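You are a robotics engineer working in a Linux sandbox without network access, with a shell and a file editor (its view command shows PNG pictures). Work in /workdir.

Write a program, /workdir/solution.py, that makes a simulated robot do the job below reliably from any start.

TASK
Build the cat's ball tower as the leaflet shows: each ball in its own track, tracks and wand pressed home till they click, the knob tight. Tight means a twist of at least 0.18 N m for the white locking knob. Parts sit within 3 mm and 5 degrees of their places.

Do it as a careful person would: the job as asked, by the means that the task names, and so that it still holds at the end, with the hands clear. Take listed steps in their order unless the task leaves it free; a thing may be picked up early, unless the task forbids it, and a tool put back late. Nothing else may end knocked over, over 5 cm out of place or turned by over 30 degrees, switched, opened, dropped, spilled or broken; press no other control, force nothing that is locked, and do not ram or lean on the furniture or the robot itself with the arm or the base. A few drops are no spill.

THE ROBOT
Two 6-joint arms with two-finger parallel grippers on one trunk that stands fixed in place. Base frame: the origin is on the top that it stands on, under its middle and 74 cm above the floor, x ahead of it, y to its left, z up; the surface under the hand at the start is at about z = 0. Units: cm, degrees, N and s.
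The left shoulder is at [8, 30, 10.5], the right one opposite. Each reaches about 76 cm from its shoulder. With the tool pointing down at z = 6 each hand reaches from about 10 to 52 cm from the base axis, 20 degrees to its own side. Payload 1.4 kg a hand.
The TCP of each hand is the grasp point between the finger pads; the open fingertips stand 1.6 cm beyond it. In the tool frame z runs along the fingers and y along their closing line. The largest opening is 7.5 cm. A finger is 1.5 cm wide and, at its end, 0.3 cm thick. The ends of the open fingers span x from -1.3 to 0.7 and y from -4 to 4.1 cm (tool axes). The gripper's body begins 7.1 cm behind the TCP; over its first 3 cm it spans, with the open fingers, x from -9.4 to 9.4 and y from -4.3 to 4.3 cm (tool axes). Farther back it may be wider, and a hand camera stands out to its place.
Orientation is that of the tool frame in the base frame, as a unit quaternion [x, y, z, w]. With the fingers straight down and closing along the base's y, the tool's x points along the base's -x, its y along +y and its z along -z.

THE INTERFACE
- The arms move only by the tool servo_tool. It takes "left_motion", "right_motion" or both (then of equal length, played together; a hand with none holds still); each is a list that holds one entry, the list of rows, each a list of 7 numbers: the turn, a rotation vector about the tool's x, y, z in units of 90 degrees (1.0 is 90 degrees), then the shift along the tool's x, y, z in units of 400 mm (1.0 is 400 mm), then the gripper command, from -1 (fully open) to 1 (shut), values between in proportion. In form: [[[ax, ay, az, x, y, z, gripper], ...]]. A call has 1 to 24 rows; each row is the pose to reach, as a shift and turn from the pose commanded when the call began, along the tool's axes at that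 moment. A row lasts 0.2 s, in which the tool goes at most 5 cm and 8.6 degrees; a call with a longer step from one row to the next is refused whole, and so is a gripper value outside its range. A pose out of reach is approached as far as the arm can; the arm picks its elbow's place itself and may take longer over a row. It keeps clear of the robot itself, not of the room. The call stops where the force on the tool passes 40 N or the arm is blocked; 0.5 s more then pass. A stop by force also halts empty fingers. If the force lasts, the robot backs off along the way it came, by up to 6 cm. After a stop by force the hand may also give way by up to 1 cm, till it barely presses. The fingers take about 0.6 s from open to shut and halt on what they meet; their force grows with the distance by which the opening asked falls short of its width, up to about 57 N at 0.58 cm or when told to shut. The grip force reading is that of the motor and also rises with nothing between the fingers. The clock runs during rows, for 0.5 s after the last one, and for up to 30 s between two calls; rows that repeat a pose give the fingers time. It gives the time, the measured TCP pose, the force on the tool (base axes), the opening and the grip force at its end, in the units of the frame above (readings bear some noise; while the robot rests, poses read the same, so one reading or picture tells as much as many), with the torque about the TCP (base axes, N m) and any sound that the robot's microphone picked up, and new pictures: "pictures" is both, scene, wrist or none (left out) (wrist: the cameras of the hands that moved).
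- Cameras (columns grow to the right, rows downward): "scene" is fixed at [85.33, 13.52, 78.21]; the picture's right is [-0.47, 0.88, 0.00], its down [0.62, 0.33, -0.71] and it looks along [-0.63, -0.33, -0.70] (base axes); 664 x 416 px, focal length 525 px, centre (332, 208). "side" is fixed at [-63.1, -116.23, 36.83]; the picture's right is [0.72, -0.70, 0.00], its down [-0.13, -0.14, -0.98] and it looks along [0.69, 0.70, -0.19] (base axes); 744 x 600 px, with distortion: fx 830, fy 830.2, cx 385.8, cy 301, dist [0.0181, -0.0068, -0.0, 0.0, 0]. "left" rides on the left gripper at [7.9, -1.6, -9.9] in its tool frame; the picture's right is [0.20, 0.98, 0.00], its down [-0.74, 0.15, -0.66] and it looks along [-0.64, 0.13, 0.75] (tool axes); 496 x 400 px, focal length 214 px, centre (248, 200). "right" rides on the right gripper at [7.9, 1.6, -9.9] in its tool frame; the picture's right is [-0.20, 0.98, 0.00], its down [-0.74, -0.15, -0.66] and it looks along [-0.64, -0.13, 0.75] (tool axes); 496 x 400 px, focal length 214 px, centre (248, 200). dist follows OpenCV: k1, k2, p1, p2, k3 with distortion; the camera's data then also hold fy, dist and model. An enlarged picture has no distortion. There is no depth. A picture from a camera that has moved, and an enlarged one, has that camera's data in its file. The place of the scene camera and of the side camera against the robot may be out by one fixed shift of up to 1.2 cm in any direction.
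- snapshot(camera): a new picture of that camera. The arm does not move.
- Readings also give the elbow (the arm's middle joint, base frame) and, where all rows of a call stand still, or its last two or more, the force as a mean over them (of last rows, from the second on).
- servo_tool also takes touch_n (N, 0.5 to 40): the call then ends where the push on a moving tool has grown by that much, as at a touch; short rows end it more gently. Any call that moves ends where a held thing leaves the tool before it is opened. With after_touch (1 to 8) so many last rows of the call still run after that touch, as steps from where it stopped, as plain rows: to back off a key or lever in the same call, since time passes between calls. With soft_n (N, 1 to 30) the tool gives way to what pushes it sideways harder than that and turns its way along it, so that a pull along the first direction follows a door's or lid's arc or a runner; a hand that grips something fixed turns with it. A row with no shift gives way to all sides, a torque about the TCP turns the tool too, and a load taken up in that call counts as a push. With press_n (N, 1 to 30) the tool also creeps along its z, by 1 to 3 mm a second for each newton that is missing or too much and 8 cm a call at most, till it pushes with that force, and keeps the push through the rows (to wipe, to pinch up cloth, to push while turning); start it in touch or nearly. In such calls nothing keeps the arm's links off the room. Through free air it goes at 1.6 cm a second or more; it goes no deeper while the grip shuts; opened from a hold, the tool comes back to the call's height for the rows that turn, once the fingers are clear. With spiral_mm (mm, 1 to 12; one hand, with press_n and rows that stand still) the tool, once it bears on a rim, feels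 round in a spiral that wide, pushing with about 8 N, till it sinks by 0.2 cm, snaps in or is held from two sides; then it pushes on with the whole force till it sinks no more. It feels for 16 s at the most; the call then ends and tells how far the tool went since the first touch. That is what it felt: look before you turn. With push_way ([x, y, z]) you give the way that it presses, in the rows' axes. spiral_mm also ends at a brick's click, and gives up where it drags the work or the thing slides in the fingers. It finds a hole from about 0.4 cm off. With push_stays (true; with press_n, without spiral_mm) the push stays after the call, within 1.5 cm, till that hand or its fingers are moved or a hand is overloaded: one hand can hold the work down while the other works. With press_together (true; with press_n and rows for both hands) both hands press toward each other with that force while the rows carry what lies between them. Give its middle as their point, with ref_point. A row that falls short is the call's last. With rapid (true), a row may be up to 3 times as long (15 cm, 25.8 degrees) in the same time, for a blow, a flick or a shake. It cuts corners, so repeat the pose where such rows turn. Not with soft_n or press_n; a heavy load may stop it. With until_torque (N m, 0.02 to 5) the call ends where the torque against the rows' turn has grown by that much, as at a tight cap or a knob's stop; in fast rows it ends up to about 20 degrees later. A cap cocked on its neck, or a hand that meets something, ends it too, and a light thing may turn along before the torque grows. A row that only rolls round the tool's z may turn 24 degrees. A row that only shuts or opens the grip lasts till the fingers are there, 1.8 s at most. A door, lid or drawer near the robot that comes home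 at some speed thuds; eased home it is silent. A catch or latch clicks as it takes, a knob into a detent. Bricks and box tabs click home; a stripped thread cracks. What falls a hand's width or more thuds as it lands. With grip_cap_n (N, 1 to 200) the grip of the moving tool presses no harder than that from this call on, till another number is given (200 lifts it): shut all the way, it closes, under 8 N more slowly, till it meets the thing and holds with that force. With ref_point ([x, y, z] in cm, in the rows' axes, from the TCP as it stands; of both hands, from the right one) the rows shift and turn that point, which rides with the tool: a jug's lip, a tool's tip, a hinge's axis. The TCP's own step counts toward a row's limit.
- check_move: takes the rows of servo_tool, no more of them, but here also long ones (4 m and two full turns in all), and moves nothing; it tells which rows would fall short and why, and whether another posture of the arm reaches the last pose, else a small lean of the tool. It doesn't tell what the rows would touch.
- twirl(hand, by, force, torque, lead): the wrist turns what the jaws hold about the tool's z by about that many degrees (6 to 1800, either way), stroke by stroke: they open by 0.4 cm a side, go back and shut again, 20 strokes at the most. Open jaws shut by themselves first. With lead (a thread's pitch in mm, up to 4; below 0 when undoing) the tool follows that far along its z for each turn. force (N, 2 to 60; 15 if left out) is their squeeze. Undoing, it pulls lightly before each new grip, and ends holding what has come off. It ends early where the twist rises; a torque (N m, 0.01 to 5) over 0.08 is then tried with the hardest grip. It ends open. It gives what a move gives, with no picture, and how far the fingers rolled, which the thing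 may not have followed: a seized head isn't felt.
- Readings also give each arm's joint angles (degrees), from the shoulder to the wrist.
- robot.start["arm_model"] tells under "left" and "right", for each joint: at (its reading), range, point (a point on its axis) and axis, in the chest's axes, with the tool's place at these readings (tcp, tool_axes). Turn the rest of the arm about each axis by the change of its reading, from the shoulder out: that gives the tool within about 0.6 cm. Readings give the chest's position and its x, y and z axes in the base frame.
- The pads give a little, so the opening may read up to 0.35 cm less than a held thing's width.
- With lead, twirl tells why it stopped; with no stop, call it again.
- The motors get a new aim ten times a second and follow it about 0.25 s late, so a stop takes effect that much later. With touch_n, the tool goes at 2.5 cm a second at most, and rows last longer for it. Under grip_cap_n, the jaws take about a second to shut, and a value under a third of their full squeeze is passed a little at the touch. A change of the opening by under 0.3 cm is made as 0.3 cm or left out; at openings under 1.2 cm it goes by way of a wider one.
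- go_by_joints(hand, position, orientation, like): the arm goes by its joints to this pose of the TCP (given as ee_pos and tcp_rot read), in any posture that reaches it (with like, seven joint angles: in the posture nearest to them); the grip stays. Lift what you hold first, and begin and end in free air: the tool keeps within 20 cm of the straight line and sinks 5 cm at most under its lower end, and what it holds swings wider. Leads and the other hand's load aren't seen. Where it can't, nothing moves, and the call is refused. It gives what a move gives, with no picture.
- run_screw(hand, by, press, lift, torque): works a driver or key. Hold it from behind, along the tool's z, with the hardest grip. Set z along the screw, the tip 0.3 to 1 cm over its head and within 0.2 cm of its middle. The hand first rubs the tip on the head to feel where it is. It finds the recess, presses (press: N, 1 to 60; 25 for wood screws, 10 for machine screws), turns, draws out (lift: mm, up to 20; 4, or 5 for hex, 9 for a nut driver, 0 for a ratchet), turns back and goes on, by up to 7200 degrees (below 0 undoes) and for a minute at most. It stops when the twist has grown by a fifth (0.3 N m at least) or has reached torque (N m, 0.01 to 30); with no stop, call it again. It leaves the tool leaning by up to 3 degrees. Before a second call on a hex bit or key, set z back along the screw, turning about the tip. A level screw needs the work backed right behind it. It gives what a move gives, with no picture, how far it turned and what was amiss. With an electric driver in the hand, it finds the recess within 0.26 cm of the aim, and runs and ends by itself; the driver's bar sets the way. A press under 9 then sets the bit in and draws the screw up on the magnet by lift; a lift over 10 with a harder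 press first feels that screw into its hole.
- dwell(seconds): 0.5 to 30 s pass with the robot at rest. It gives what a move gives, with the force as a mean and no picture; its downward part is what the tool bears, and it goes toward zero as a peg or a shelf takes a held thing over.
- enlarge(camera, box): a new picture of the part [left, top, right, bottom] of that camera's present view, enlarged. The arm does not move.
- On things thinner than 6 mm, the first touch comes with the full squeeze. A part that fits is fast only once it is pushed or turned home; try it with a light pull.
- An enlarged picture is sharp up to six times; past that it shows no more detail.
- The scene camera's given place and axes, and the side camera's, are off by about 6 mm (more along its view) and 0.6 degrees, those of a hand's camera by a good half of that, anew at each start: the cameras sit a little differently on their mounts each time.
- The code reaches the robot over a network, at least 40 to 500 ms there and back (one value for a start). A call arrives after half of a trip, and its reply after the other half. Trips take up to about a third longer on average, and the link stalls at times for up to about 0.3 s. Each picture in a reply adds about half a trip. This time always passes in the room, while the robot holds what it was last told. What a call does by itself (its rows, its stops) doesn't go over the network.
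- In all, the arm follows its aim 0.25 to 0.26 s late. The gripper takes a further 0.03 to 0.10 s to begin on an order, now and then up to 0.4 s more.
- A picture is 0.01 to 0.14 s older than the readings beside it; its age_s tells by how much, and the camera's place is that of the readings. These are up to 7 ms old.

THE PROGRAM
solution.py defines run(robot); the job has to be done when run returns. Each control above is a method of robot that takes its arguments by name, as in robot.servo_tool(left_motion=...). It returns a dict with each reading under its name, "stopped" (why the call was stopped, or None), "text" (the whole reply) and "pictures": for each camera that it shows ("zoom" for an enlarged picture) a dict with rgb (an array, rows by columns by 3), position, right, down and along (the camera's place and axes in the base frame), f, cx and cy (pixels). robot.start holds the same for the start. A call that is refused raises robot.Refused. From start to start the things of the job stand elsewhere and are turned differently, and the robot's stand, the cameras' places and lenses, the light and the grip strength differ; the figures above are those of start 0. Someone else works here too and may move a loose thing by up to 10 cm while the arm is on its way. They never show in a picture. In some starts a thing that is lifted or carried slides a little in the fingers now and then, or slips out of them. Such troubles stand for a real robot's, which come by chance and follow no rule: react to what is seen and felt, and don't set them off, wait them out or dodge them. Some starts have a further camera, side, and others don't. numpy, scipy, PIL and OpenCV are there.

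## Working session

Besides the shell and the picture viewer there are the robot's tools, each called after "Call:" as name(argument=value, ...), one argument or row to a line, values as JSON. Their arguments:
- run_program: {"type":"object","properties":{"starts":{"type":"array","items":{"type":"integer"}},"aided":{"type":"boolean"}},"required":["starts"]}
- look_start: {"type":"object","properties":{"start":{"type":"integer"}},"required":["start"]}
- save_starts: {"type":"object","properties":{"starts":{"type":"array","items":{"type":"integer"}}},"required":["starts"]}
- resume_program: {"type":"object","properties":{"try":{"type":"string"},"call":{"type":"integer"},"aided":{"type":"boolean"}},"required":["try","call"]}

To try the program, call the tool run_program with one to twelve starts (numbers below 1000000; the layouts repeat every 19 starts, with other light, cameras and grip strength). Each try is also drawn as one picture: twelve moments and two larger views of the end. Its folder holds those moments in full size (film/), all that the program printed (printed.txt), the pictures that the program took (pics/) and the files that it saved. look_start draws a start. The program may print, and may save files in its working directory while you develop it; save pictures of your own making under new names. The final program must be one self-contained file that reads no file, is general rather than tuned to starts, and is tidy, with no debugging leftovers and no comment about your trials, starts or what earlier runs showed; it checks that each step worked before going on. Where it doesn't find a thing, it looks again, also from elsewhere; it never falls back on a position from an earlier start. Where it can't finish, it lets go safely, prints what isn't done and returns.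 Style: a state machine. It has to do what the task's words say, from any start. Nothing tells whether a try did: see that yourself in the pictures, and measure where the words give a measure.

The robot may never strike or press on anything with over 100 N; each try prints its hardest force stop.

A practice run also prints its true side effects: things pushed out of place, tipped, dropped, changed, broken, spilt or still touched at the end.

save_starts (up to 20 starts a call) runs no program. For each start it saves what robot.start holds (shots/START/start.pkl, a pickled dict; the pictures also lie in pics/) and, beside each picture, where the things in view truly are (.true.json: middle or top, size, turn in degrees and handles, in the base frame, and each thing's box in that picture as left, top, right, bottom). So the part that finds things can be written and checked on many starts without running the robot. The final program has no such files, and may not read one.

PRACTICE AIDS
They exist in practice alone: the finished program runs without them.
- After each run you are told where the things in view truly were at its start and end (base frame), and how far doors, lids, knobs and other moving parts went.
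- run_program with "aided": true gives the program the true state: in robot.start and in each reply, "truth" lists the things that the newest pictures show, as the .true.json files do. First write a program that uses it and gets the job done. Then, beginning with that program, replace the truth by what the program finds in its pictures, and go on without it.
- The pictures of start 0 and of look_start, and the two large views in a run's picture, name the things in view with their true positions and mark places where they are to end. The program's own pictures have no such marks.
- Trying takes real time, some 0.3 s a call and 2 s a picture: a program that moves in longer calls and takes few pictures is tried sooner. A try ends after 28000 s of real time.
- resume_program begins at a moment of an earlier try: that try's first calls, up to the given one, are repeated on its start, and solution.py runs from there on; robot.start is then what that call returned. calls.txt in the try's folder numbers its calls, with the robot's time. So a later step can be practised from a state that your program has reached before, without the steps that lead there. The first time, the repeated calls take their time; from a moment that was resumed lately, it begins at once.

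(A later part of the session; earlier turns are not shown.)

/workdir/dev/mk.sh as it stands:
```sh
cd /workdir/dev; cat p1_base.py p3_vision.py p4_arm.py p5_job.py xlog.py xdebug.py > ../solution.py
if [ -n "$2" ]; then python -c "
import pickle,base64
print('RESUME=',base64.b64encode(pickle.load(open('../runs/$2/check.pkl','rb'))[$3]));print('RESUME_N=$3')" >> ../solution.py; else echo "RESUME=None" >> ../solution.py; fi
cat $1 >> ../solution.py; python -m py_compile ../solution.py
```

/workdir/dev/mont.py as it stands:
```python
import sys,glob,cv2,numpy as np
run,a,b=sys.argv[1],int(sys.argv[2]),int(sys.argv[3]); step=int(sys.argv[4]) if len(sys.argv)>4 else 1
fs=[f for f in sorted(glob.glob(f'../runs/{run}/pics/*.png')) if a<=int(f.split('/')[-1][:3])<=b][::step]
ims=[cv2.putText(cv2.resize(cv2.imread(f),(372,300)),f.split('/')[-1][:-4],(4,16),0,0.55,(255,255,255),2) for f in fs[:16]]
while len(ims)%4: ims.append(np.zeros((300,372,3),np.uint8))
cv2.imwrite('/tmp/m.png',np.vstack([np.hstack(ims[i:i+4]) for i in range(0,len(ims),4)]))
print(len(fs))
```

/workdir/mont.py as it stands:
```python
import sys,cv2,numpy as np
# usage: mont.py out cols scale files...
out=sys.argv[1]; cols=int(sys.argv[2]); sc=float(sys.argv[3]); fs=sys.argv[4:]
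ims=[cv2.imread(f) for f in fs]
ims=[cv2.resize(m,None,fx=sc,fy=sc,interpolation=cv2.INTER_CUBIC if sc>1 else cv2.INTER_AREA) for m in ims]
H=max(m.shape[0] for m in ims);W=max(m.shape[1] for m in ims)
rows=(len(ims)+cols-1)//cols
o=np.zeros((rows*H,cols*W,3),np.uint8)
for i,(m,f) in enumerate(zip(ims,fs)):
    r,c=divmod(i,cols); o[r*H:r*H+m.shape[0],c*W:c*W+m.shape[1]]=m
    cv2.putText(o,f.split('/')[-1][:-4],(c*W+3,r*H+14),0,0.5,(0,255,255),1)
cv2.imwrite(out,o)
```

View /tmp/m.png

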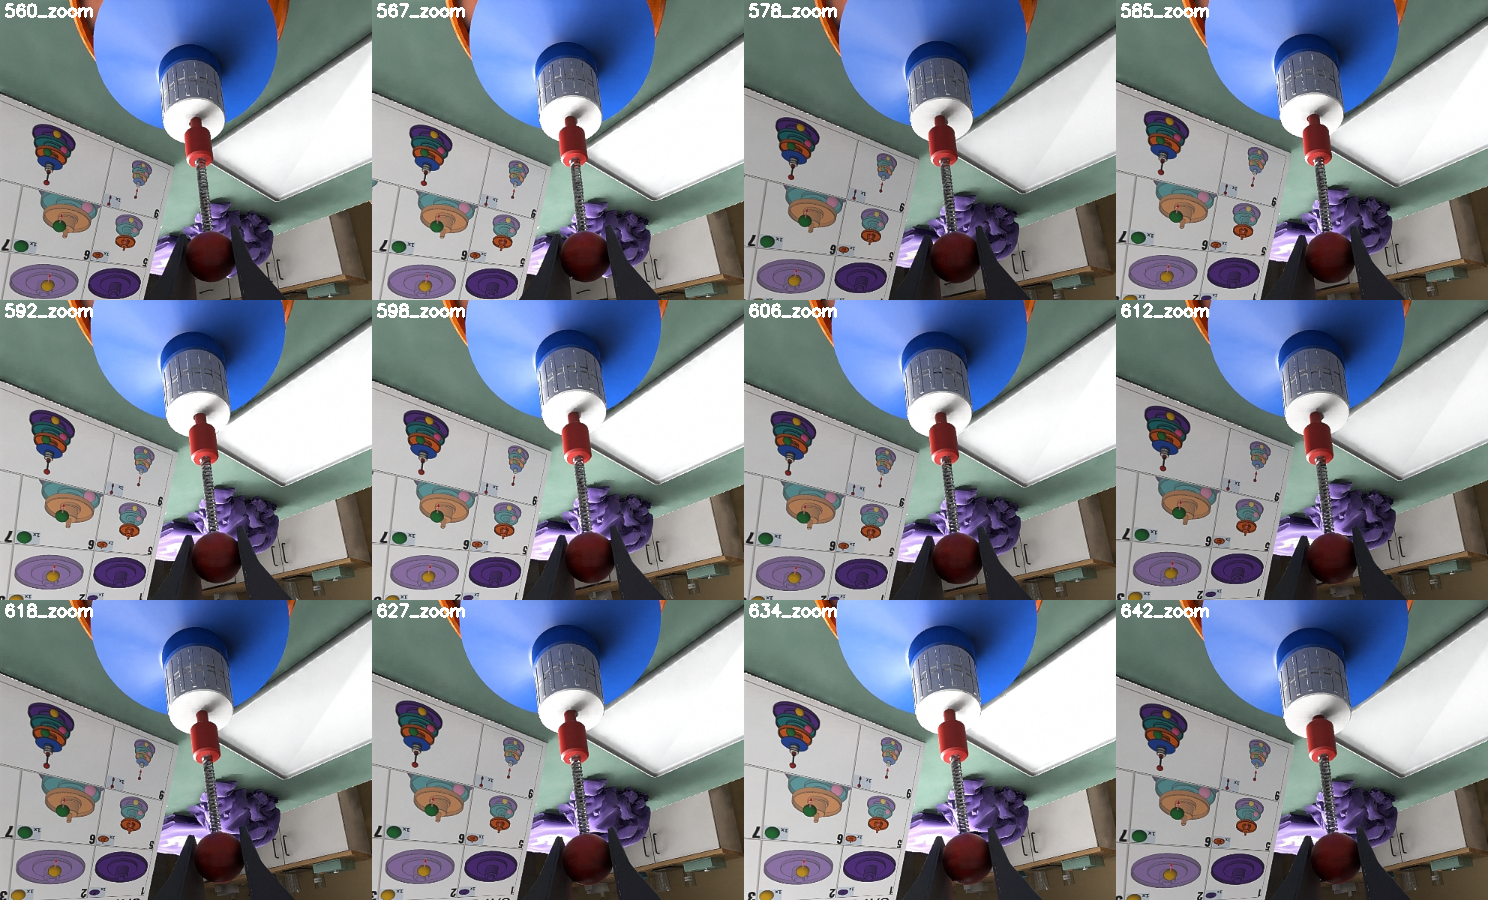

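Call:
run_program(
  starts=[142,143,144,145,146,147,148,1201,2302,3403,4504,5605],
)

```text
start 142: the program ran to its end; ended at 1128 s after 522 calls; force stops 0; side effects: none; picture: runs/031_start142/film.png
truly, at the start (base frame, cm): purple track foot middle [24.4, 17.8, 3.0], turned 33.0 degrees; yellow track ball middle [18.7, -15.8, 2.2], turned -82.0 degrees; pink track ball middle [19.8, -23.8, 2.2], turned -82.0 degrees; green track ball middle [17.6, -7.9, 2.2], turned -82.0 degrees; blue track cover middle [38.8, 52.0, 1.3], turned -92.0 degrees; teal track middle [25.7, 43.1, 3.2], turned -92.0 degrees; orange track middle [31.3, -9.0, 4.1], turned -82.0 degrees; white locking knob middle [28.7, -22.5, 1.7], turned -82.0 degrees; red teaser wand middle [38.2, -21.7, 5.2], turned -82.0 degrees; ball tower leaflet middle [57.2, 15.7, 13.3], turned -91.0 degrees; white track tray middle [30.8, 46.3, 0.6], turned -92.0 degrees; grey ball tray middle [28.1, -14.5, 0.9], turned -82.0 degrees; purple t-shirt middle [59.2, 63.8, 4.4], its own corners (two of the hem, then the upper outer ends) [[49.8, 63.0, 0.3], [60.2, 65.6, 0.2], [51.1, 50.9, 1.2], [52.3, 69.7, 0.1]], the middle of its top edge [70.2, 60.6, 0.5], 12% lying open; model tower middle [83.0, 33.0, 0.6], turned -172.0 degrees
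truly, at the end (base frame, cm): purple track foot middle [24.3, 17.5, 3.0], turned 33.0 degrees; yellow track ball middle [29.8, 13.7, 2.5], turned -40.0 degrees; pink track ball middle [28.5, 14.0, 7.1], turned -35.0 degrees; green track ball middle [27.7, 14.7, 11.7], turned -41.0 degrees; blue track cover middle [24.3, 17.4, 15.0], turned -162.0 degrees; teal track middle [24.3, 17.5, 7.7], turned -161.0 degrees; orange track middle [24.3, 17.5, 13.2], turned -60.0 degrees; white locking knob middle [24.3, 17.5, 17.2], turned -23.0 degrees; red teaser wand middle [24.3, 17.5, 22.0], turned -59.0 degrees; white track tray middle [30.8, 46.3, 0.6], turned -92.0 degrees; grey ball tray middle [28.1, -14.5, 0.9], turned -82.0 degrees
approach: the knob is not where it was
The knob is tight: it stood 0.39 N m.
The ball tower is built.

start 143: the program ran to its end; ended at 994 s after 560 calls; force stops 0; side effects: none; picture: runs/031_start143/film.png
truly, at the start (base frame, cm): purple track foot middle [30.4, 16.8, 3.0], turned 30.0 degrees; yellow track ball middle [17.1, -14.9, 2.2], turned -89.0 degrees; pink track ball middle [17.3, -22.9, 2.2], turned -89.0 degrees; green track ball middle [17.0, -6.9, 2.2], turned -89.0 degrees; blue track cover middle [38.2, 50.3, 1.3], turned -96.0 degrees; teal track middle [24.5, 42.3, 3.2], turned -96.0 degrees; orange track middle [30.5, -9.7, 4.1], turned -89.0 degrees; white locking knob middle [26.3, -22.7, 1.7], turned -89.0 degrees; red teaser wand middle [35.8, -23.1, 5.2], turned -89.0 degrees; white track tray middle [29.8, 45.2, 0.6], turned -96.0 degrees; grey ball tray middle [26.6, -14.7, 0.9], turned -89.0 degrees; ball tower leaflet middle [58.2, 14.3, 13.3], turned -89.0 degrees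; purple t-shirt middle [59.2, 63.8, 4.4], its own corners (two of the hem, then the upper outer ends) [[49.8, 63.0, 0.3], [60.2, 65.6, 0.2], [51.1, 50.9, 1.2], [52.3, 69.7, 0.1]], the middle of its top edge [70.2, 60.6, 0.5], 12% lying open; test frame middle [25.0, 37.8, -26.7], turned -90.0 degrees; red memory module middle [19.5, 19.7, -26.4], turned -90.0 degrees; red memory module middle [19.5, 15.7, -26.4], turned -90.0 degrees
truly, at the end (base frame, cm): purple track foot middle [30.3, 16.7, 3.0], turned 31.0 degrees; pink track ball middle [27.8, 11.6, 7.1], turned -12.0 degrees; blue track cover middle [30.3, 16.6, 15.0], turned -158.0 degrees; teal track middle [30.3, 16.7, 7.7], turned -159.0 degrees; orange track middle [30.3, 16.7, 13.2], turned -59.0 degrees; white locking knob middle [30.3, 16.7, 17.2], turned -5.0 degrees; red teaser wand middle [30.3, 16.7, 22.0], turned -57.0 degrees; white track tray middle [29.8, 45.2, 0.6], turned -96.0 degrees; grey ball tray middle [26.6, -14.7, 0.9], turned -89.0 degrees; mainboard middle [22.0, 63.4, -25.5], turned -90.0 degrees
The knob is tight: it stood 0.33 N m.
The ball tower is built.

start 144: the program ran to its end; ended at 1064 s after 554 calls; force stops 0; side effects: none; picture: runs/031_start144/film.png
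truly, at the start (base frame, cm): purple track foot middle [26.2, 14.2, 3.0], turned -86.0 degrees; yellow track ball middle [19.5, -14.2, 2.2], turned -92.0 degrees; pink track ball middle [19.1, -22.2, 2.2], turned -92.0 degrees; green track ball middle [19.8, -6.2, 2.2], turned -92.0 degrees; blue track cover middle [34.4, 55.4, 1.3], turned -86.0 degrees; teal track middle [22.3, 45.0, 3.2], turned -86.0 degrees; orange track middle [33.1, -9.7, 4.1], turned -92.0 degrees; white locking knob middle [28.1, -22.5, 1.7], turned -92.0 degrees; red teaser wand middle [37.6, -23.4, 5.2], turned -92.0 degrees; ball tower leaflet middle [58.3, 17.0, 13.3], turned -87.0 degrees; grey ball tray middle [28.9, -14.6, 0.9], turned -92.0 degrees; white track tray middle [27.0, 48.8, 0.6], turned -86.0 degrees; purple t-shirt middle [59.2, 63.8, 4.4], its own corners (two of the hem, then the upper outer ends) [[49.8, 63.0, 0.3], [60.2, 65.6, 0.2], [51.1, 50.9, 1.2], [52.3, 69.7, 0.1]], the middle of its top edge [70.2, 60.6, 0.5], 12% lying open; model tower middle [83.0, 33.0, 0.6], turned -172.0 degrees
truly, at the end (base frame, cm): purple track foot middle [26.1, 14.0, 3.0], turned -87.0 degrees; yellow track ball middle [23.2, 7.9, 2.5], turned -79.0 degrees; pink track ball middle [29.9, 10.1, 7.1], turned -28.0 degrees; green track ball middle [29.4, 11.1, 11.7], turned -61.0 degrees; blue track cover middle [26.1, 14.1, 15.0], turned -169.0 degrees; teal track middle [26.1, 14.0, 7.7], turned -174.0 degrees; orange track middle [26.1, 14.0, 13.2], turned -76.0 degrees; white locking knob middle [26.1, 14.0, 17.2], turned -23.0 degrees; red teaser wand middle [26.1, 14.0, 22.0], turned -38.0 degrees; white track tray middle [27.0, 48.8, 0.6], turned -86.0 degrees;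 grey ball tray middle [29.0, -14.6, 0.9], turned -92.0 degrees
carry_over: the foot is not where it was
The knob is tight: it stood 0.40 N m.
The ball tower is built.

start 145: the program ran to its end; ended at 887 s after 513 calls; force stops 0; side effects: none; picture: runs/031_start145/film.png
truly, at the start (base frame, cm): purple track foot middle [24.0, -24.3, 3.0], turned 172.0 degrees; yellow track ball middle [18.2, -57.3, 2.2], turned -77.0 degrees; pink track ball middle [19.9, -65.1, 2.2], turned -77.0 degrees; green track ball middle [16.4, -49.5, 2.2], turned -77.0 degrees; blue track cover middle [36.6, 8.8, 1.3], turned -106.0 degrees; teal track middle [21.6, 3.3, 3.2], turned -106.0 degrees; orange track middle [30.3, -49.5, 4.1], turned -77.0 degrees; white locking knob middle [28.7, -63.2, 1.7], turned -77.0 degrees; red teaser wand middle [38.1, -61.6, 5.2], turned -77.0 degrees; ball tower leaflet middle [57.0, -22.9, 13.3], turned -89.0 degrees; purple t-shirt middle [59.2, 23.8, 4.4], its own corners (two of the hem, then the upper outer ends) [[49.8, 23.0, 0.3], [60.2, 25.6, 0.2], [51.1, 10.9, 1.2], [52.3, 29.7, 0.1]], the middle of its top edge [70.2, 20.6, 0.5], 12% lying open; white track tray middle [27.4, 5.2, 0.6], turned -106.0 degrees; grey ball tray middle [27.4, -55.3, 0.9], turned -77.0 degrees; beige component tray middle [25.0, -29.8, -27.6], turned -90.0 degrees; game token middle [80.0, -40.0, -0.3], turned 90.0 degrees; game token middle [80.0, -40.0, -0.8], turned 60.0 degrees
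truly, at the end (base frame, cm): purple track foot middle [24.0, -24.6, 3.0], turned 171.0 degrees; yellow track ball middle [30.3, -22.4, 2.5], turned 9.0 degrees; pink track ball middle [29.3, -22.8, 7.1], turned 11.0 degrees; green track ball middle [28.2, -23.0, 11.7], turned -24.0 degrees; blue track cover middle [24.1, -24.6, 15.0], turned -140.0 degrees; teal track middle [24.0, -24.6, 7.7], turned -152.0 degrees; orange track middle [24.0, -24.6, 13.2], turned -19.0 degrees; white locking knob middle [24.0, -24.6, 17.2], turned 25.0 degrees; red teaser wand middle [24.0, -24.6, 22.0], turned -14.0 degrees; grey ball tray middle [27.4, -55.3, 0.9], turned -78.0 degrees
truly, parts that move: brown mailer right front ear turns from 90 (shut) to 0 (open) degrees: -0 at the start, -0 to -0 on the way, -0 at the end
The knob is tight: it stood 0.40 N m.
The ball tower is built.

start 146: the program ran to its end; ended at 1027 s after 622 calls; force stops 0; side effects: none; picture: runs/031_start146/film.png
truly, at the start (base frame, cm): purple track foot middle [25.0, 15.8, 3.0], turned 147.0 degrees; yellow track ball middle [19.9, -14.4, 2.2], turned -96.0 degrees; pink track ball middle [19.1, -22.3, 2.2], turned -96.0 degrees; green track ball middle [20.7, -6.4, 2.2], turned -96.0 degrees; blue track cover middle [37.6, 49.4, 1.3], turned -98.0 degrees; teal track middle [23.6, 41.8, 3.2], turned -98.0 degrees; orange track middle [33.9, -10.7, 4.1], turned -96.0 degrees; white locking knob middle [28.1, -23.2, 1.7], turned -96.0 degrees; red teaser wand middle [37.5, -24.7, 5.2], turned -96.0 degrees; grey ball tray middle [29.4, -15.3, 0.9], turned -96.0 degrees; white track tray middle [29.0, 44.6, 0.6], turned -98.0 degrees; ball tower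 leaflet middle [56.4, 14.1, 13.3], turned -91.0 degrees; purple t-shirt middle [59.2, 63.8, 4.4], its own corners (two of the hem, then the upper outer ends) [[49.8, 63.0, 0.3], [60.2, 65.6, 0.2], [51.1, 50.9, 1.2], [52.3, 69.7, 0.1]], the middle of its top edge [70.2, 60.6, 0.5], 12% lying open; test frame middle [25.0, 37.8, -26.7], turned -90.0 degrees; red memory module middle [19.5, 19.7, -26.4], turned -90.0 degrees; red memory module middle [19.5, 15.7, -26.4], turned -90.0 degrees
truly, at the end (base frame, cm): purple track foot middle [24.9, 15.7, 3.0], turned 146.0 degrees; yellow track ball middle [22.3, 9.6, 2.5], turned -77.0 degrees; pink track ball middle [29.3, 12.1, 7.1], turned -64.0 degrees; green track ball middle [28.6, 13.5, 11.7], turned -68.0 degrees; blue track cover middle [24.9, 15.7, 15.0], turned -168.0 degrees; teal track middle [24.9, 15.7, 7.7], turned -169.0 degrees; orange track middle [24.9, 15.7, 13.2], turned -64.0 degrees; white locking knob middle [24.9, 15.7, 17.2], turned -24.0 degrees; red teaser wand middle [24.9, 15.7, 22.0], turned -38.0 degrees; white track tray middle [29.0, 44.6, 0.6], turned -98.0 degrees; grey ball tray middle [29.4, -15.3, 0.9], turned -96.0 degrees
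The knob is tight: it stood 0.37 N m.
insert: the wand does not find its seat
The ball tower is built.

start 147: the program ran to its end; ended at 882 s after 513 calls; force stops 0; side effects: none; picture: runs/031_start147/film.png
truly, at the start (base frame, cm): purple track foot middle [29.0, -23.5, 3.0], turned 26.0 degrees; yellow track ball middle [19.3, -53.8, 2.2], turned -86.0 degrees; pink track ball middle [19.8, -61.8, 2.2], turned -86.0 degrees; green track ball middle [18.7, -45.8, 2.2], turned -86.0 degrees; blue track cover middle [34.7, 10.8, 1.3], turned -93.0 degrees; teal track middle [21.3, 2.1, 3.2], turned -93.0 degrees; orange track middle [32.4, -47.8, 4.1], turned -86.0 degrees; white locking knob middle [28.8, -61.1, 1.7], turned -86.0 degrees; red teaser wand middle [38.3, -60.9, 5.2], turned -86.0 degrees; ball tower leaflet middle [56.1, -28.0, 13.3], turned -87.0 degrees; purple t-shirt middle [59.2, 23.8, 4.4], its own corners (two of the hem, then the upper outer ends) [[49.8, 23.0, 0.3], [60.2, 25.6, 0.2], [51.1, 10.9, 1.2], [52.3, 29.7, 0.1]], the middle of its top edge [70.2, 20.6, 0.5], 12% lying open; grey ball tray middle [28.7, -53.1, 0.9], turned -86.0 degrees; white track tray middle [26.5, 5.3, 0.6], turned -93.0 degrees; game token middle [80.0, -40.0, -0.3], turned 90.0 degrees
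truly, at the end (base frame, cm): purple track foot middle [29.2, -23.6, 3.0], turned 24.0 degrees; yellow track ball middle [35.8, -21.6, 2.5], turned -13.0 degrees; pink track ball middle [34.6, -22.0, 7.1], turned -6.0 degrees; green track ball middle [33.5, -22.5, 11.7], turned -23.0 degrees; blue track cover middle [29.2, -23.6, 15.0], turned -143.0 degrees; teal track middle [29.2, -23.6, 7.7], turned -145.0 degrees; orange track middle [29.2, -23.6, 13.2], turned -39.0 degrees; white locking knob middle [29.2, -23.6, 17.2], turned 23.0 degrees; red teaser wand middle [29.2, -23.6, 22.0], turned -27.0 degrees; grey ball tray middle [28.7, -53.1, 0.9], turned -86.0 degrees
The knob is tight: it stood 0.41 N m.
The ball tower is built.

start 148: the program ran to its end; ended at 992 s after 543 calls; force stops 0; side effects: none; picture: runs/031_start148/film.png
truly, at the start (base frame, cm): purple track foot middle [28.9, 17.9, 3.0], turned 172.0 degrees; yellow track ball middle [19.5, -13.7, 2.2], turned -91.0 degrees; pink track ball middle [19.4, -21.7, 2.2], turned -91.0 degrees; green track ball middle [19.6, -5.7, 2.2], turned -91.0 degrees; blue track cover middle [36.7, 54.9, 1.3], turned -85.0 degrees; teal track middle [24.7, 44.4, 3.2], turned -85.0 degrees; orange track middle [33.1, -8.9, 4.1], turned -91.0 degrees; white locking knob middle [28.4, -21.8, 1.7], turned -91.0 degrees; red teaser wand middle [37.9, -22.5, 5.2], turned -91.0 degrees; ball tower leaflet middle [57.2, 17.1, 13.3], turned -90.0 degrees; grey ball tray middle [29.0, -13.9, 0.9], turned -91.0 degrees; white track tray middle [29.4, 48.3, 0.6], turned -85.0 degrees; purple t-shirt middle [59.2, 63.8, 4.4], its own corners (two of the hem, then the upper outer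 ends) [[49.8, 63.0, 0.3], [60.2, 65.6, 0.2], [51.1, 50.9, 1.2], [52.3, 69.7, 0.1]], the middle of its top edge [70.2, 60.6, 0.5], 12% lying open; model tower middle [83.0, 33.0, 0.6], turned -172.0 degrees
truly, at the end (base frame, cm): purple track foot middle [28.9, 17.7, 3.0], turned 171.0 degrees; yellow track ball middle [35.0, 14.6, 2.5], turned -46.0 degrees; pink track ball middle [34.2, 15.7, 7.1], turned -47.0 degrees; green track ball middle [33.0, 16.2, 11.7], turned -67.0 degrees; blue track cover middle [28.8, 17.7, 15.0], turned -146.0 degrees; teal track middle [28.9, 17.7, 7.7], turned -150.0 degrees; orange track middle [28.9, 17.7, 13.2], turned -64.0 degrees; white locking knob middle [28.9, 17.7, 17.2], turned -10.0 degrees; red teaser wand middle [28.9, 17.7, 22.0], turned -60.0 degrees; white track tray middle [29.4, 48.3, 0.6], turned -85.0 degrees
The knob is tight: it stood 0.40 N m.
The ball tower is built.

start 1201: the program ran to its end; ended at 982 s after 365 calls; force stops 0; side effects: none; picture: runs/031_start1201/film.png
truly, at the start (base frame, cm): purple track foot middle [30.5, -5.6, 3.0], turned 89.0 degrees; yellow track ball middle [20.0, -32.7, 2.2], turned -97.0 degrees; pink track ball middle [19.0, -40.6, 2.2], turned -97.0 degrees; green track ball middle [20.9, -24.7, 2.2], turned -97.0 degrees; blue track cover middle [38.4, 29.4, 1.3], turned -94.0 degrees; teal track middle [24.9, 20.9, 3.2], turned -94.0 degrees; orange track middle [33.9, -29.2, 4.1], turned -97.0 degrees; white locking knob middle [28.0, -41.6, 1.7], turned -97.0 degrees; red teaser wand middle [37.4, -43.2, 5.2], turned -97.0 degrees; white track tray middle [30.1, 24.0, 0.6], turned -94.0 degrees; grey ball tray middle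 [29.4, -33.7, 0.9], turned -97.0 degrees; purple t-shirt middle [59.2, 43.8, 4.4], its own corners (two of the hem, then the upper outer ends) [[49.8, 43.0, 0.3], [60.2, 45.6, 0.2], [51.1, 30.9, 1.2], [52.3, 49.7, 0.1]], the middle of its top edge [70.2, 40.6, 0.5], 12% lying open; ball tower leaflet middle [57.6, -6.3, 13.3], turned -90.0 degrees
truly, at the end (base frame, cm): purple track foot middle [30.6, -5.5, 3.0], turned 89.0 degrees; yellow track ball middle [25.8, -10.4, 2.5], turned 12.0 degrees; pink track ball middle [26.7, -9.5, 7.1], turned 17.0 degrees; green track ball middle [28.2, -1.8, 11.7], turned -76.0 degrees; blue track cover middle [38.2, 29.4, 1.3], turned -96.0 degrees; teal track middle [30.6, -5.5, 7.7], turned -124.0 degrees; orange track middle [30.6, -5.5, 13.2], turned -52.0 degrees; white locking knob middle [28.0, -41.6, 1.7], turned -97.0 degrees; red teaser wand middle [37.4, -43.2, 5.2], turned -97.0 degrees; grey ball tray middle [29.4, -33.7, 0.9], turned -97.0 degrees; white track tray middle [30.1, 24.0, 0.6], turned -94.0 degrees
carry_over: the foot is not where it was
carry_over: the foot is not where it was
carry_over: the foot is not where it was
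carry_over: the foot is not where it was
carry_over: the foot is not where it was
align: the foot is not where it was
carry_over: the foot is not where it was
carry_over: the foot is not where it was
carry_over: the foot is not where it was
align: the foot is not where it was
carry_over: the foot is not where it was
carry_over: the foot is not where it was
align: the foot is not where it was
align: the foot is not where it was
carry_over: the foot is not where it was
Not done: cover, knob, wand

start 2302: the program ran to its end; ended at 1127 s after 544 calls; force stops 0; side effects: none; picture: runs/031_start2302/film.png
truly, at the start (base frame, cm): purple track foot middle [23.7, -21.9, 3.0], turned -168.0 degrees; yellow track ball middle [18.4, -56.7, 2.2], turned -73.0 degrees; pink track ball middle [20.7, -64.4, 2.2], turned -73.0 degrees; green track ball middle [16.1, -49.1, 2.2], turned -73.0 degrees; blue track cover middle [37.1, 14.4, 1.3], turned -90.0 degrees; teal track middle [24.2, 5.0, 3.2], turned -90.0 degrees; orange track middle [29.9, -48.1, 4.1], turned -73.0 degrees; white locking knob middle [29.4, -61.8, 1.7], turned -73.0 degrees; red teaser wand middle [38.6, -59.6, 5.2], turned -73.0 degrees; ball tower leaflet middle [57.5, -25.3, 13.3], turned -90.0 degrees; purple t-shirt middle [59.2, 23.8, 4.4], its own corners (two of the hem, then the upper outer ends) [[49.8, 23.0, 0.3], [60.2, 25.6, 0.2], [51.1, 10.9, 1.2], [52.3, 29.7, 0.1]], the middle of its top edge [70.2, 20.6, 0.5], 12% lying open; white track tray middle [29.2, 8.4, 0.6], turned -90.0 degrees; grey ball tray middle [27.5, -54.0, 0.9], turned -73.0 degrees; game token middle [80.0, -40.0, -0.3], turned 90.0 degrees; game token middle [80.0, -40.0, -0.8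], turned 60.0 degrees; game token middle [80.0, -40.0, -1.2], turned 30.0 degrees
truly, at the end (base frame, cm): purple track foot middle [23.7, -21.9, 3.0], turned -168.0 degrees; yellow track ball middle [30.0, -19.5, 2.5], turned 15.0 degrees; pink track ball middle [28.9, -19.8, 7.1], turned 15.0 degrees; green track ball middle [27.7, -20.1, 11.7], turned 14.0 degrees; blue track cover middle [23.7, -21.9, 15.0], turned -126.0 degrees; teal track middle [23.7, -21.9, 7.7], turned -128.0 degrees; orange track middle [23.7, -21.9, 13.2], turned -12.0 degrees; white locking knob middle [23.7, -21.9, 17.2], turned 37.0 degrees; red teaser wand middle [23.7, -21.9, 22.0], turned -7.0 degrees; grey ball tray middle [27.5, -54.0, 0.9], turned -73.0 degrees
approach: the cover is not where it was
The knob is tight: it stood 0.36 N m.
The ball tower is built.

start 3403: the program ran to its end; ended at 1160 s after 643 calls; force stops 0; side effects: none; picture: runs/031_start3403/film.png
truly, at the start (base frame, cm): purple track foot middle [28.8, 8.1, 3.0], turned -22.0 degrees; yellow track ball middle [21.5, -25.2, 2.2], turned -90.0 degrees; pink track ball middle [21.5, -33.2, 2.2], turned -90.0 degrees; green track ball middle [21.6, -17.2, 2.2], turned -90.0 degrees; blue track cover middle [38.2, 42.0, 1.3], turned -88.0 degrees; teal track middle [25.8, 32.0, 3.2], turned -88.0 degrees; orange track middle [35.1, -20.3, 4.1], turned -90.0 degrees; white locking knob middle [30.5, -33.3, 1.7], turned -90.0 degrees; red teaser wand middle [40.0, -33.9, 5.2], turned -90.0 degrees; grey ball tray middle [31.0, -25.3, 0.9], turned -90.0 degrees; white track tray middle [30.6, 35.7, 0.6], turned -88.0 degrees; ball tower leaflet middle [58.8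, 5.0, 13.3], turned -91.0 degrees; purple t-shirt middle [59.2, 53.8, 4.4], its own corners (two of the hem, then the upper outer ends) [[49.8, 53.0, 0.3], [60.2, 55.6, 0.2], [51.1, 40.9, 1.2], [52.3, 59.7, 0.1]], the middle of its top edge [70.2, 50.6, 0.5], 12% lying open; test frame middle [25.0, 27.8, -26.7], turned -90.0 degrees; white button tray middle [55.0, 0.2, -14.4], turned -90.0 degrees; model tower middle [83.0, 23.0, 0.6], turned -172.0 degrees
truly, at the end (base frame, cm): purple track foot middle [28.9, 7.9, 3.0], turned -25.0 degrees; yellow track ball middle [24.3, 12.9, 2.5], turned -60.0 degrees; pink track ball middle [26.1, 3.0, 7.1], turned 5.0 degrees; green track ball middle [25.5, 10.8, 11.7], turned -68.0 degrees; blue track cover middle [28.8, 7.9, 15.0], turned -157.0 degrees; teal track middle [28.9, 7.9, 7.7], turned -167.0 degrees; orange track middle [28.9, 7.9, 13.2], turned -51.0 degrees; white locking knob middle [28.9, 7.9, 17.2], turned -3.0 degrees; red teaser wand middle [28.9, 7.9, 22.0], turned -24.0 degrees; white track tray middle [30.6, 35.7, 0.6], turned -88.0 degrees; grey ball tray middle [31.1, -25.3, 0.9], turned -90.0 degrees; mainboard middle [22.0, 53.4, -25.5], turned -90.0 degrees
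verify: the yellow ball is not seen in its place
The knob is tight: it stood 0.43 N m.
insert: the wand does not find its seat
The ball tower is built.

start 4504: the program ran to its end; ended at 899 s after 532 calls; force stops 0; side effects: none; picture: runs/031_start4504/film.png
truly, at the start (base frame, cm): purple track foot middle [24.8, 13.3, 3.0], turned -28.0 degrees; yellow track ball middle [17.8, -15.7, 2.2], turned -88.0 degrees; pink track ball middle [18.0, -23.7, 2.2], turned -88.0 degrees; green track ball middle [17.5, -7.7, 2.2], turned -88.0 degrees; blue track cover middle [34.9, 55.2, 1.3], turned -79.0 degrees; teal track middle [24.1, 43.5, 3.2], turned -79.0 degrees; orange track middle [31.1, -10.3, 4.1], turned -88.0 degrees; white locking knob middle [27.0, -23.4, 1.7], turned -88.0 degrees; red teaser wand middle [36.5, -23.6, 5.2], turned -88.0 degrees; grey ball tray middle [27.3, -15.4, 0.9], turned -88.0 degrees; ball tower leaflet middle [57.8, 15.5, 13.3], turned -89.0 degrees; white track tray middle [28.3, 47.9, 0.6], turned -79.0 degrees; purple t-shirt middle [59.2, 63.8, 4.4], its own corners (two of the hem, then the upper outer ends) [[49.8, 63.0, 0.3], [60.2, 65.6, 0.2], [51.1, 50.9, 1.2], [52.3, 69.7, 0.1]], the middle of its top edge [70.2, 60.6, 0.5], 12% lying open
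truly, at the end (base frame, cm): purple track foot middle [24.6, 13.1, 3.0], turned -28.0 degrees; yellow track ball middle [21.4, 7.1, 2.5], turned -47.0 degrees; pink track ball middle [22.0, 8.1, 7.1], turned 5.0 degrees; green track ball middle [27.8, 10.2, 11.7], turned -51.0 degrees; blue track cover middle [24.6, 13.2, 15.0], turned -161.0 degrees; teal track middle [24.6, 13.1, 7.7], turned -157.0 degrees; orange track middle [24.6, 13.1, 13.2], turned -72.0 degrees; white locking knob middle [24.6, 13.1, 17.2], turned -19.0 degrees; red teaser wand middle [24.6, 13.1, 22.0], turned -31.0 degrees; white track tray middle [28.3, 47.9, 0.6], turned -79.0 degrees; grey ball tray middle [27.3, -15.4, 0.9], turned -88.0 degrees
The knob is tight: it stood 0.40 N m.
The ball tower is built.

start 5605: the program ran to its end; ended at 909 s after 497 calls; force stops 0; side effects: none; picture: runs/031_start5605/film.png
truly, at the start (base frame, cm): purple track foot middle [24.6, -23.1, 3.0], turned -157.0 degrees; yellow track ball middle [17.0, -51.0, 2.2], turned -90.0 degrees; pink track ball middle [17.0, -59.0, 2.2], turned -90.0 degrees; green track ball middle [17.0, -43.0, 2.2], turned -90.0 degrees; blue track cover middle [32.3, 11.0, 1.3], turned -104.0 degrees; teal track middle [17.6, 4.8, 3.2], turned -104.0 degrees; orange track middle [30.5, -46.0, 4.1], turned -90.0 degrees; white locking knob middle [26.0, -59.0, 1.7], turned -90.0 degrees; red teaser wand middle [35.5, -59.5, 5.2], turned -90.0 degrees; purple t-shirt middle [54.2, 28.8, 4.4], its own corners (two of the hem, then the upper outer ends) [[44.8, 28.0, 0.3], [55.2, 30.6, 0.2], [46.1, 15.9, 1.2], [47.3, 34.7, 0.1]], the middle of its top edge [65.2, 25.6, 0.5],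 12% lying open; grey ball tray middle [26.5, -51.0, 0.9], turned -90.0 degrees; teal lever tray middle [50.0, 30.4, -13.9], turned -90.0 degrees; white track tray middle [23.3, 7.0, 0.6], turned -104.0 degrees; orange storey tray middle [50.0, 30.4, -27.9], turned -90.0 degrees; mainboard middle [17.0, 28.4, -25.5], turned -90.0 degrees; black mainboard tray middle [20.0, 30.4, -27.8], turned -90.0 degrees
truly, at the end (base frame, cm): purple track foot middle [24.6, -23.7, 3.0], turned -156.0 degrees; yellow track ball middle [30.7, -20.6, 2.5], turned 0.0 degrees; pink track ball middle [29.2, -20.5, 7.1], turned 6.0 degrees; green track ball middle [28.5, -21.7, 11.7], turned -5.0 degrees; blue track cover middle [24.5, -23.7, 15.0], turned -139.0 degrees; teal track middle [24.6, -23.7, 7.7], turned -156.0 degrees; orange track middle [24.6, -23.7, 13.2], turned -34.0 degrees; white locking knob middle [24.6, -23.7, 17.2], turned 23.0 degrees; red teaser wand middle [24.6, -23.7, 22.0], turned -24.0 degrees; grey ball tray middle [26.5, -51.0, 0.9], turned -90.0 degrees
truly, parts that move: brown mailer right inner wall turns from 90 (shut) to 0 (open) degrees: 0 at the start, 0 to 0 on the way, 0 at the end
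The knob is tight: it stood 0.38 N m.
The ball tower is built.
```

```bash
cd /workdir/dev; ls ../runs/031_start1201/pics/*.png | tail -75 | xargs -n1 basename | tr '\n' ' ' | sed 's/.png//g; s/_zoom//g'; cat xdebug.py xcommon.py xlog.py | head -120; python mont.py 031_start1201 235 275 1
```

```text
090 093 108 113 116 118 125 129 134 138 141 144 146 152 156 159 161 176 184 188 192 200 205 207 211 214 218 220 226 232_right 233 239 245_right 246 251 257_right 258 264 269_right 270 276 282_right 283 288 291 297_right 298 303 309_right 310 315 321_right 322 327 333_right 334 339 343 349_right 350 355 361_right 362 367 373_right 374 379 381 386_right 387 393 397 402_right 403 409 
_Fit=Fit; SPY=[None]; FITS=[]
class Fit(_Fit):
    def __init__(s,picture,shapes,guess,spread,riders=()):
        _Fit.__init__(s,picture,shapes,guess,spread,riders)
        R=SPY[0]; p=picture
        im=np.clip(p.rgb*(1-.3*p.hidden[...,None])+p.hidden[...,None]*[30,0,0],0,255).astype(np.uint8)
        for q in p.project(carry(s.frame,s.points)):
            x,y=(q+.5).astype(int)
            if 0<=x<im.shape[1] and 0<=y<im.shape[0]: im[y,x]=(255,255,0)
        t=f'{R.n} {shapes[0].colour}{len(shapes)} sup {s.support:.2f} col {s.colour:.2f} seen {len(s.points)/100:.2f} sd {s.doubt:.2f} {s.tilt_doubt/DEG:.2f}'
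        cv2.putText(im,t,(3,14),0,.45,(255,255,0)); cv2.imwrite(f'fit{len(FITS):03d}.jpg',im[:,:,::-1])
        FITS.append(dict(n=R.n,text=t,frame=s.frame,guess=guess,spread=spread,change=s.change,data=p.data,camera=p.camera,tool=getattr(p,'tool',None),hidden=np.packbits(p.hidden>0),shapes=[(x.colour,x.bottom) for x in shapes],riders=[(x.colour,x.bottom) for x in riders]))
        say(f'  fit{len(FITS)-1}',t,s.frame[:3,3],'axis',np.degrees(s.frame[:2,2]),'chg',s.change[:3])
_pi=Picture.__init__
def _pinit(s,d): _pi(s,d); s.data={k:v for k,v in d.items()}
Picture.__init__=_pinit
LINES=[]
def say(*a): LINES.append(' '.join(str(x) for x in a))
def dump(R):
    R.save(); open('say.txt','w').write('\n'.join(LINES)+'\n')
    for f in FITS:
        if 'rgb' in f['data']: f['data']={k:v for k,v in f['data'].items() if k!='rgb'}
    pickle.dump(FITS,open('fits.pkl','wb'))

CHECK={}
def checkpoint(J,R,state):
    def flat(o,skip): return {k:v for k,v in vars(o).items() if k not in skip}
    CHECK[R.n]=pickle.dumps(dict(state=state,job=flat(J,('robot','arms','arm')),hand=J.arm.hand,truth=R.truth,arms={h:flat(a,('robot','link','lens')) for h,a in J.arms.items()},
        start={**{k:v for k,v in R.first.items() if k!='pictures'},'pictures':{h:{**R.first['pictures'][h],'rgb':None} for h in HANDS}}))
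    pickle.dump(CHECK,open('check.pkl','wb'))
def restore(R):
    import base64
    c=pickle.loads(base64.b64decode(RESUME)); now=R.start
    for h in HANDS: c['start']['pictures'][h]['rgb']=np.zeros((400,496,3),np.uint8)
    R.start=R.first=c['start']; J=Job(R); vars(J).update(c['job']); J.arm=J.arms[c['hand']]; R.truth=c['truth']; R.n=RESUME_N
    for h in HANDS: vars(J.arms[h]).update(c['arms'][h])
    return J,c['state']

def T(n):
    l=[t for k,t in R.truth.items() if n in k and ('tray' not in k)]
    return l[0] if l else dict(centre=[0,0,0],tilt=0,yaw=0)
def tr(*ns): return [(n,T(n)['centre'],T(n).get('tilt'),T(n).get('yaw')) for n in ns]
def show(tag,r,*ns):
    a=J.arm; P=a.frame@J.held if J.held is not None else a.frame
    say(R.n,tag,P[:3,3]-(J.seat(a,J.name) if 'foot' in J.places and J.name else 0),np.degrees(P[:2,2]),'F',a.force,'M',a.moment,'gap',a.gap,extra(r),tr(*ns))
_send=Arm.send
def send(s,*a,**k):
    r=_send(s,*a,**k)
    if extra(r).strip() or 'press_n' in k or R.tag in('screw_knob','start_knob','press_home'): show('   call '+str({x:y for x,y in k.items() if x!='push_way'}),r,*([J.name.split()[0]] if J.name else []),'foot')
    return r
Arm.send=send
_insp=Job.inspect
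def insp(s):
    o=_insp(s); say('   offset',o,'aim',s.aim[:2],tr(s.name.split()[0],'foot')); return o
Job.inspect=insp
_settle=Arm.settle
def settle(s,goal,pace,within):
    n=R.n; ok=_settle(s,goal,pace,within); miss=np.linalg.norm(s.frame[:3,3]-goal[:3,3])
    if not ok or miss>within+0.1: say('   SETTLE',R.n,R.tag,ok,'calls',R.n-n,'miss %.2f within %.2f'%(miss,within))
    return ok
Arm.settle=settle
_print=print
def print(*a): _print(R.n,*a); say('!!',R.n,*a)
def loop(s,until=None):
    while s!='done' and s!=until:
        say(R.n,'STATE',s,J.name,J.arm.hand,'%.0f %.0f'%(J.lean/DEG,J.twist/DEG),'t',R.state['clock']); R.tag=s; checkpoint(J,R,s)
        s=J.step(s)
def run(robot):
    global R,J
    R=Spy(robot); SPY[0]=R
    try:
        J,s=restore(R) if RESUME else (Job(R),'survey')
        main(s)
    finally: dump(R)
def main(s): loop(s)

import pickle
np.set_printoptions(precision=2,suppress=True,linewidth=200)
class Spy:
    def __init__(s,robot):
        s.r=robot; s.first=s.start=robot.start; s.Refused=robot.Refused; s.log=[]; s.n=0; s.tag=''; s.state=dict(robot.start); s.truth={}
        s.take(robot.start)
    def take(s,r):
        for t in r.get('truth',[]): s.truth[t['name']]=t
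    def __getattr__(s,name):
        def call(**k):
            r=getattr(s.r,name)(**k); s.n+=1; s.take(r)
            s.state.update(r)
            s.log.append(dict(n=s.n,name=name,tag=s.tag,args=k,rep={a:b for a,b in r.items() if a!='pictures'},state={a:b for a,b in s.state.items() if a not in('pictures','text','truth','arm_model')}))
            return r
        return call
    def save(s): pickle.dump(s.log,open('log.pkl','wb'))
def extra(r):
    return ' | '.join(l for l in r['text'].split('\n') if not l.startswith(('left_','right_','clock','chest','right joints','left joints')))
9
```

View /tmp/m.png

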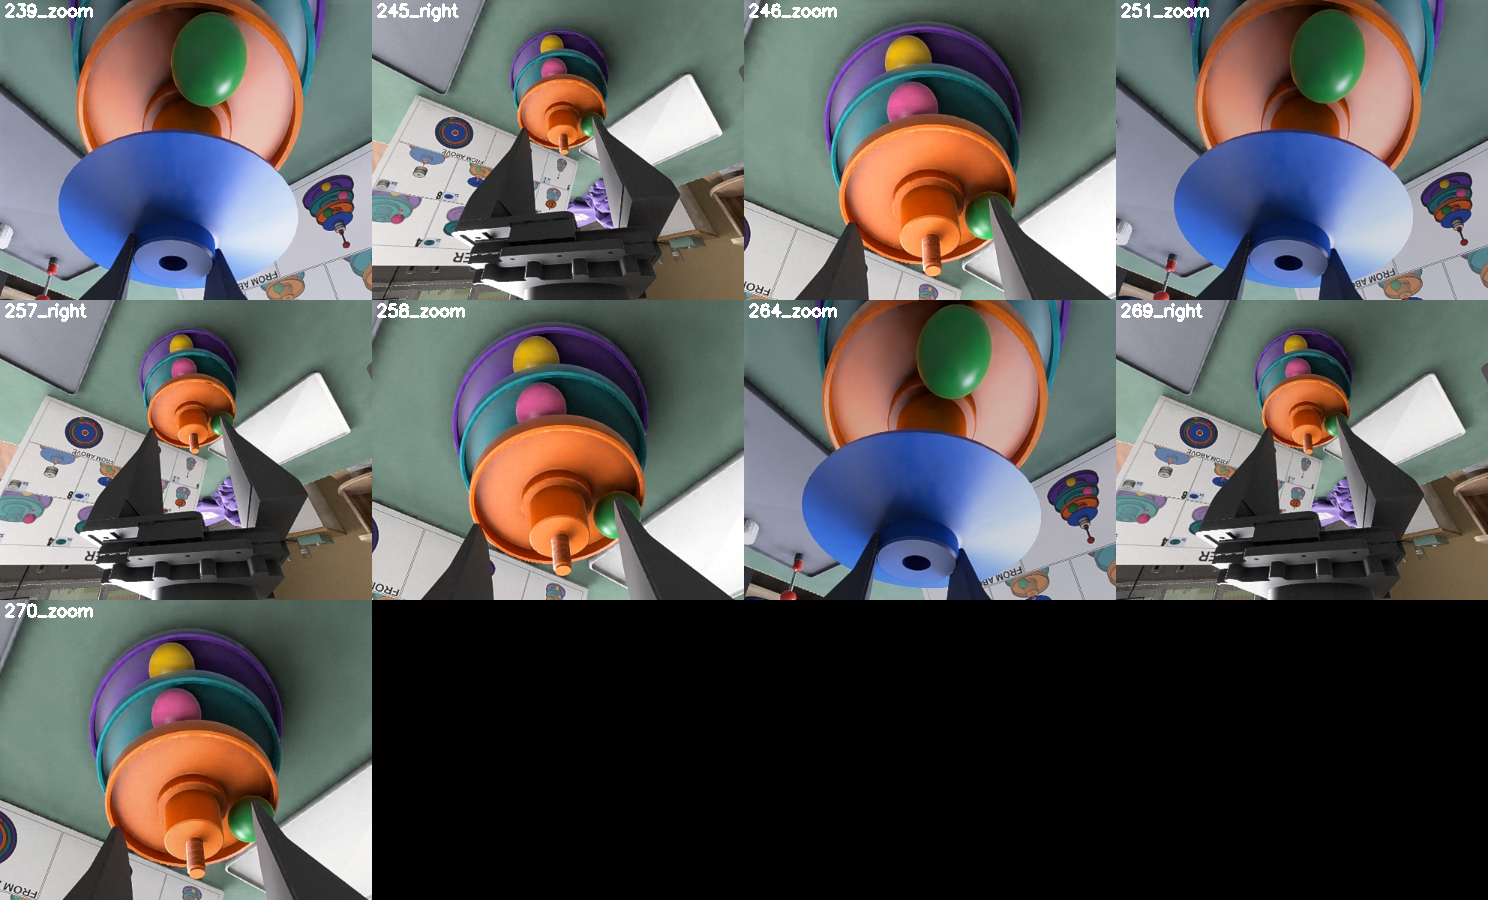

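```bash
cd /workdir/dev; sh mk.sh xcommon.py; cat sup.py
```

```text
import glob,re,collections,numpy as np,pickle,sys
d=collections.defaultdict(list)
key={'purple':'foot','teal':'teal track','orange':'orange track','blue':'cover','white':'knob','red':'wand','yellow':'yellow','pink':'pink','green':'green'}
for run in sys.argv[1:]:
  for f in glob.glob(f'/workdir/runs/{run}_*/say.txt'):
    try: L=pickle.load(open(f.replace('say.txt','log.pkl'),'rb'))
    except: continue
    truth={}; at={}
    for e in L:
        for t in e['rep'].get('truth',[]):
            if 'tray' not in t['name'] and 'shirt' not in t['name']: truth[t['name']]=t['centre']
        at[e['n']]=dict(truth)
    st=None
    for l in open(f):
        m=re.match(r'\d+ STATE (\w+)',l)
        if m: st=m.group(1)
        m=re.match(r'  fit(\d+) (\d+) ([a-z]+)(\d) sup ([\d.]+) col ([\d.]+) seen ([\d.]+) sd ([\d.]+) [\d.]+ \[(.*?)\]',l)
        if m:
            c=m.group(3); p=np.array(m.group(9).split(),float)
            t=[v for k,v in at.get(int(m.group(2)),{}).items() if key[c] in k and (c=='purple' or 'foot' not in k)]
            if not t: continue
            dist=min(np.hypot(*(p[:2]-np.array(x)[:2])) for x in t)
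            grp='find' if st in('survey','search') else 'approach' if st=='approach' else 'tower'
            if float(m.group(8))<=0.25: d[(c,grp,dist<3.0)].append((float(m.group(5)),float(m.group(6)),f.split('/')[-2][4:]+':'+m.group(1)))
for k in sorted(d):
    v=sorted(d[k],reverse=not k[2])
    print(k,len(v),'med %.2f'%np.median([x[0] for x in v]),' '.join('%.2f/%.2f(%s)'%x for x in v[:4]))
```

Call:
run_program(
  starts=[1201,3403],
  aided=true,
)

```text
start 1201: the program ran to its end; ended at 948 s after 347 calls; force stops 0; side effects: none; picture: runs/032_start1201/film.png
truly, at the start (base frame, cm): purple track foot middle [30.5, -5.6, 3.0], turned 89.0 degrees; yellow track ball middle [20.0, -32.7, 2.2], turned -97.0 degrees; pink track ball middle [19.0, -40.6, 2.2], turned -97.0 degrees; green track ball middle [20.9, -24.7, 2.2], turned -97.0 degrees; blue track cover middle [38.4, 29.4, 1.3], turned -94.0 degrees; teal track middle [24.9, 20.9, 3.2], turned -94.0 degrees; orange track middle [33.9, -29.2, 4.1], turned -97.0 degrees; white locking knob middle [28.0, -41.6, 1.7], turned -97.0 degrees; red teaser wand middle [37.4, -43.2, 5.2], turned -97.0 degrees; white track tray middle [30.1, 24.0, 0.6], turned -94.0 degrees; grey ball tray middle [29.4, -33.7, 0.9], turned -97.0 degrees; purple t-shirt middle [59.2, 43.8, 4.4], its own corners (two of the hem, then the upper outer ends) [[49.8, 43.0, 0.3], [60.2, 45.6, 0.2], [51.1, 30.9, 1.2], [52.3, 49.7, 0.1]], the middle of its top edge [70.2, 40.6, 0.5], 12% lying open; ball tower leaflet middle [57.6, -6.3, 13.3], turned -90.0 degrees
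truly, at the end (base frame, cm): purple track foot middle [30.5, -5.5, 3.0], turned 89.0 degrees; yellow track ball middle [25.9, -10.4, 2.5], turned 11.0 degrees; pink track ball middle [26.6, -9.6, 7.1], turned 18.0 degrees; green track ball middle [28.5, -1.9, 11.7], turned -76.0 degrees; blue track cover middle [38.2, 29.5, 1.3], turned -95.0 degrees; teal track middle [30.5, -5.5, 7.7], turned -123.0 degrees; orange track middle [30.5, -5.5, 13.2], turned -52.0 degrees; white locking knob middle [28.0, -41.6, 1.7], turned -97.0 degrees; red teaser wand middle [37.4, -43.2, 5.2], turned -97.0 degrees; grey ball tray middle [29.4, -33.7, 0.9], turned -97.0 degrees; white track tray middle [30.1, 24.0, 0.6], turned -94.0 degrees
186 carry_over: the foot is not where it was
197 carry_over: the foot is not where it was
208 carry_over: the foot is not where it was
219 carry_over: the foot is not where it was
230 carry_over: the foot is not where it was
241 carry_over: the foot is not where it was
252 carry_over: the foot is not where it was
263 carry_over: the foot is not where it was
274 carry_over: the foot is not where it was
285 carry_over: the foot is not where it was
296 carry_over: the foot is not where it was
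307 carry_over: the foot is not where it was
318 carry_over: the foot is not where it was
329 carry_over: the foot is not where it was
340 carry_over: the foot is not where it was
340 Not done: cover, knob, wand

start 3403: the program ran to its end; ended at 1158 s after 639 calls; force stops 0; side effects: none; picture: runs/032_start3403/film.png
truly, at the start (base frame, cm): purple track foot middle [28.8, 8.1, 3.0], turned -22.0 degrees; yellow track ball middle [21.5, -25.2, 2.2], turned -90.0 degrees; pink track ball middle [21.5, -33.2, 2.2], turned -90.0 degrees; green track ball middle [21.6, -17.2, 2.2], turned -90.0 degrees; blue track cover middle [38.2, 42.0, 1.3], turned -88.0 degrees; teal track middle [25.8, 32.0, 3.2], turned -88.0 degrees; orange track middle [35.1, -20.3, 4.1], turned -90.0 degrees; white locking knob middle [30.5, -33.3, 1.7], turned -90.0 degrees; red teaser wand middle [40.0, -33.9, 5.2], turned -90.0 degrees; grey ball tray middle [31.0, -25.3, 0.9], turned -90.0 degrees; white track tray middle [30.6, 35.7, 0.6], turned -88.0 degrees; ball tower leaflet middle [58.8, 5.0, 13.3], turned -91.0 degrees; purple t-shirt middle [59.2, 53.8, 4.4], its own corners (two of the hem, then the upper outer ends) [[49.8, 53.0, 0.3], [60.2, 55.6, 0.2], [51.1, 40.9, 1.2], [52.3, 59.7, 0.1]], the middle of its top edge [70.2, 50.6, 0.5], 12% lying open; test frame middle [25.0, 27.8, -26.7], turned -90.0 degrees; white button tray middle [55.0, 0.2, -14.4], turned -90.0 degrees; model tower middle [83.0, 23.0, 0.6], turned -172.0 degrees
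truly, at the end (base frame, cm): purple track foot middle [29.0, 8.0, 3.0], turned -23.0 degrees; yellow track ball middle [24.3, 12.8, 2.5], turned -57.0 degrees; pink track ball middle [26.5, 3.0, 7.1], turned 14.0 degrees; green track ball middle [25.6, 10.9, 11.7], turned -61.0 degrees; blue track cover middle [29.0, 8.1, 15.0], turned 112.0 degrees; teal track middle [29.0, 8.0, 7.7], turned -165.0 degrees; orange track middle [29.0, 8.0, 13.2], turned -49.0 degrees; white locking knob middle [29.0, 8.0, 17.2], turned -5.0 degrees; red teaser wand middle [29.0, 8.0, 22.0], turned -24.0 degrees; white track tray middle [30.6, 35.7, 0.6], turned -88.0 degrees; grey ball tray middle [31.0, -25.3, 0.9], turned -90.0 degrees; mainboard middle [22.0, 53.4, -25.5], turned -90.0 degrees
52 verify: the yellow ball is not seen in its place
201 carry_over: the cover is not in the fingers
279 approach: the knob is not where it was
584 The knob is tight: it stood 0.37 N m.
639 The ball tower is built.
```

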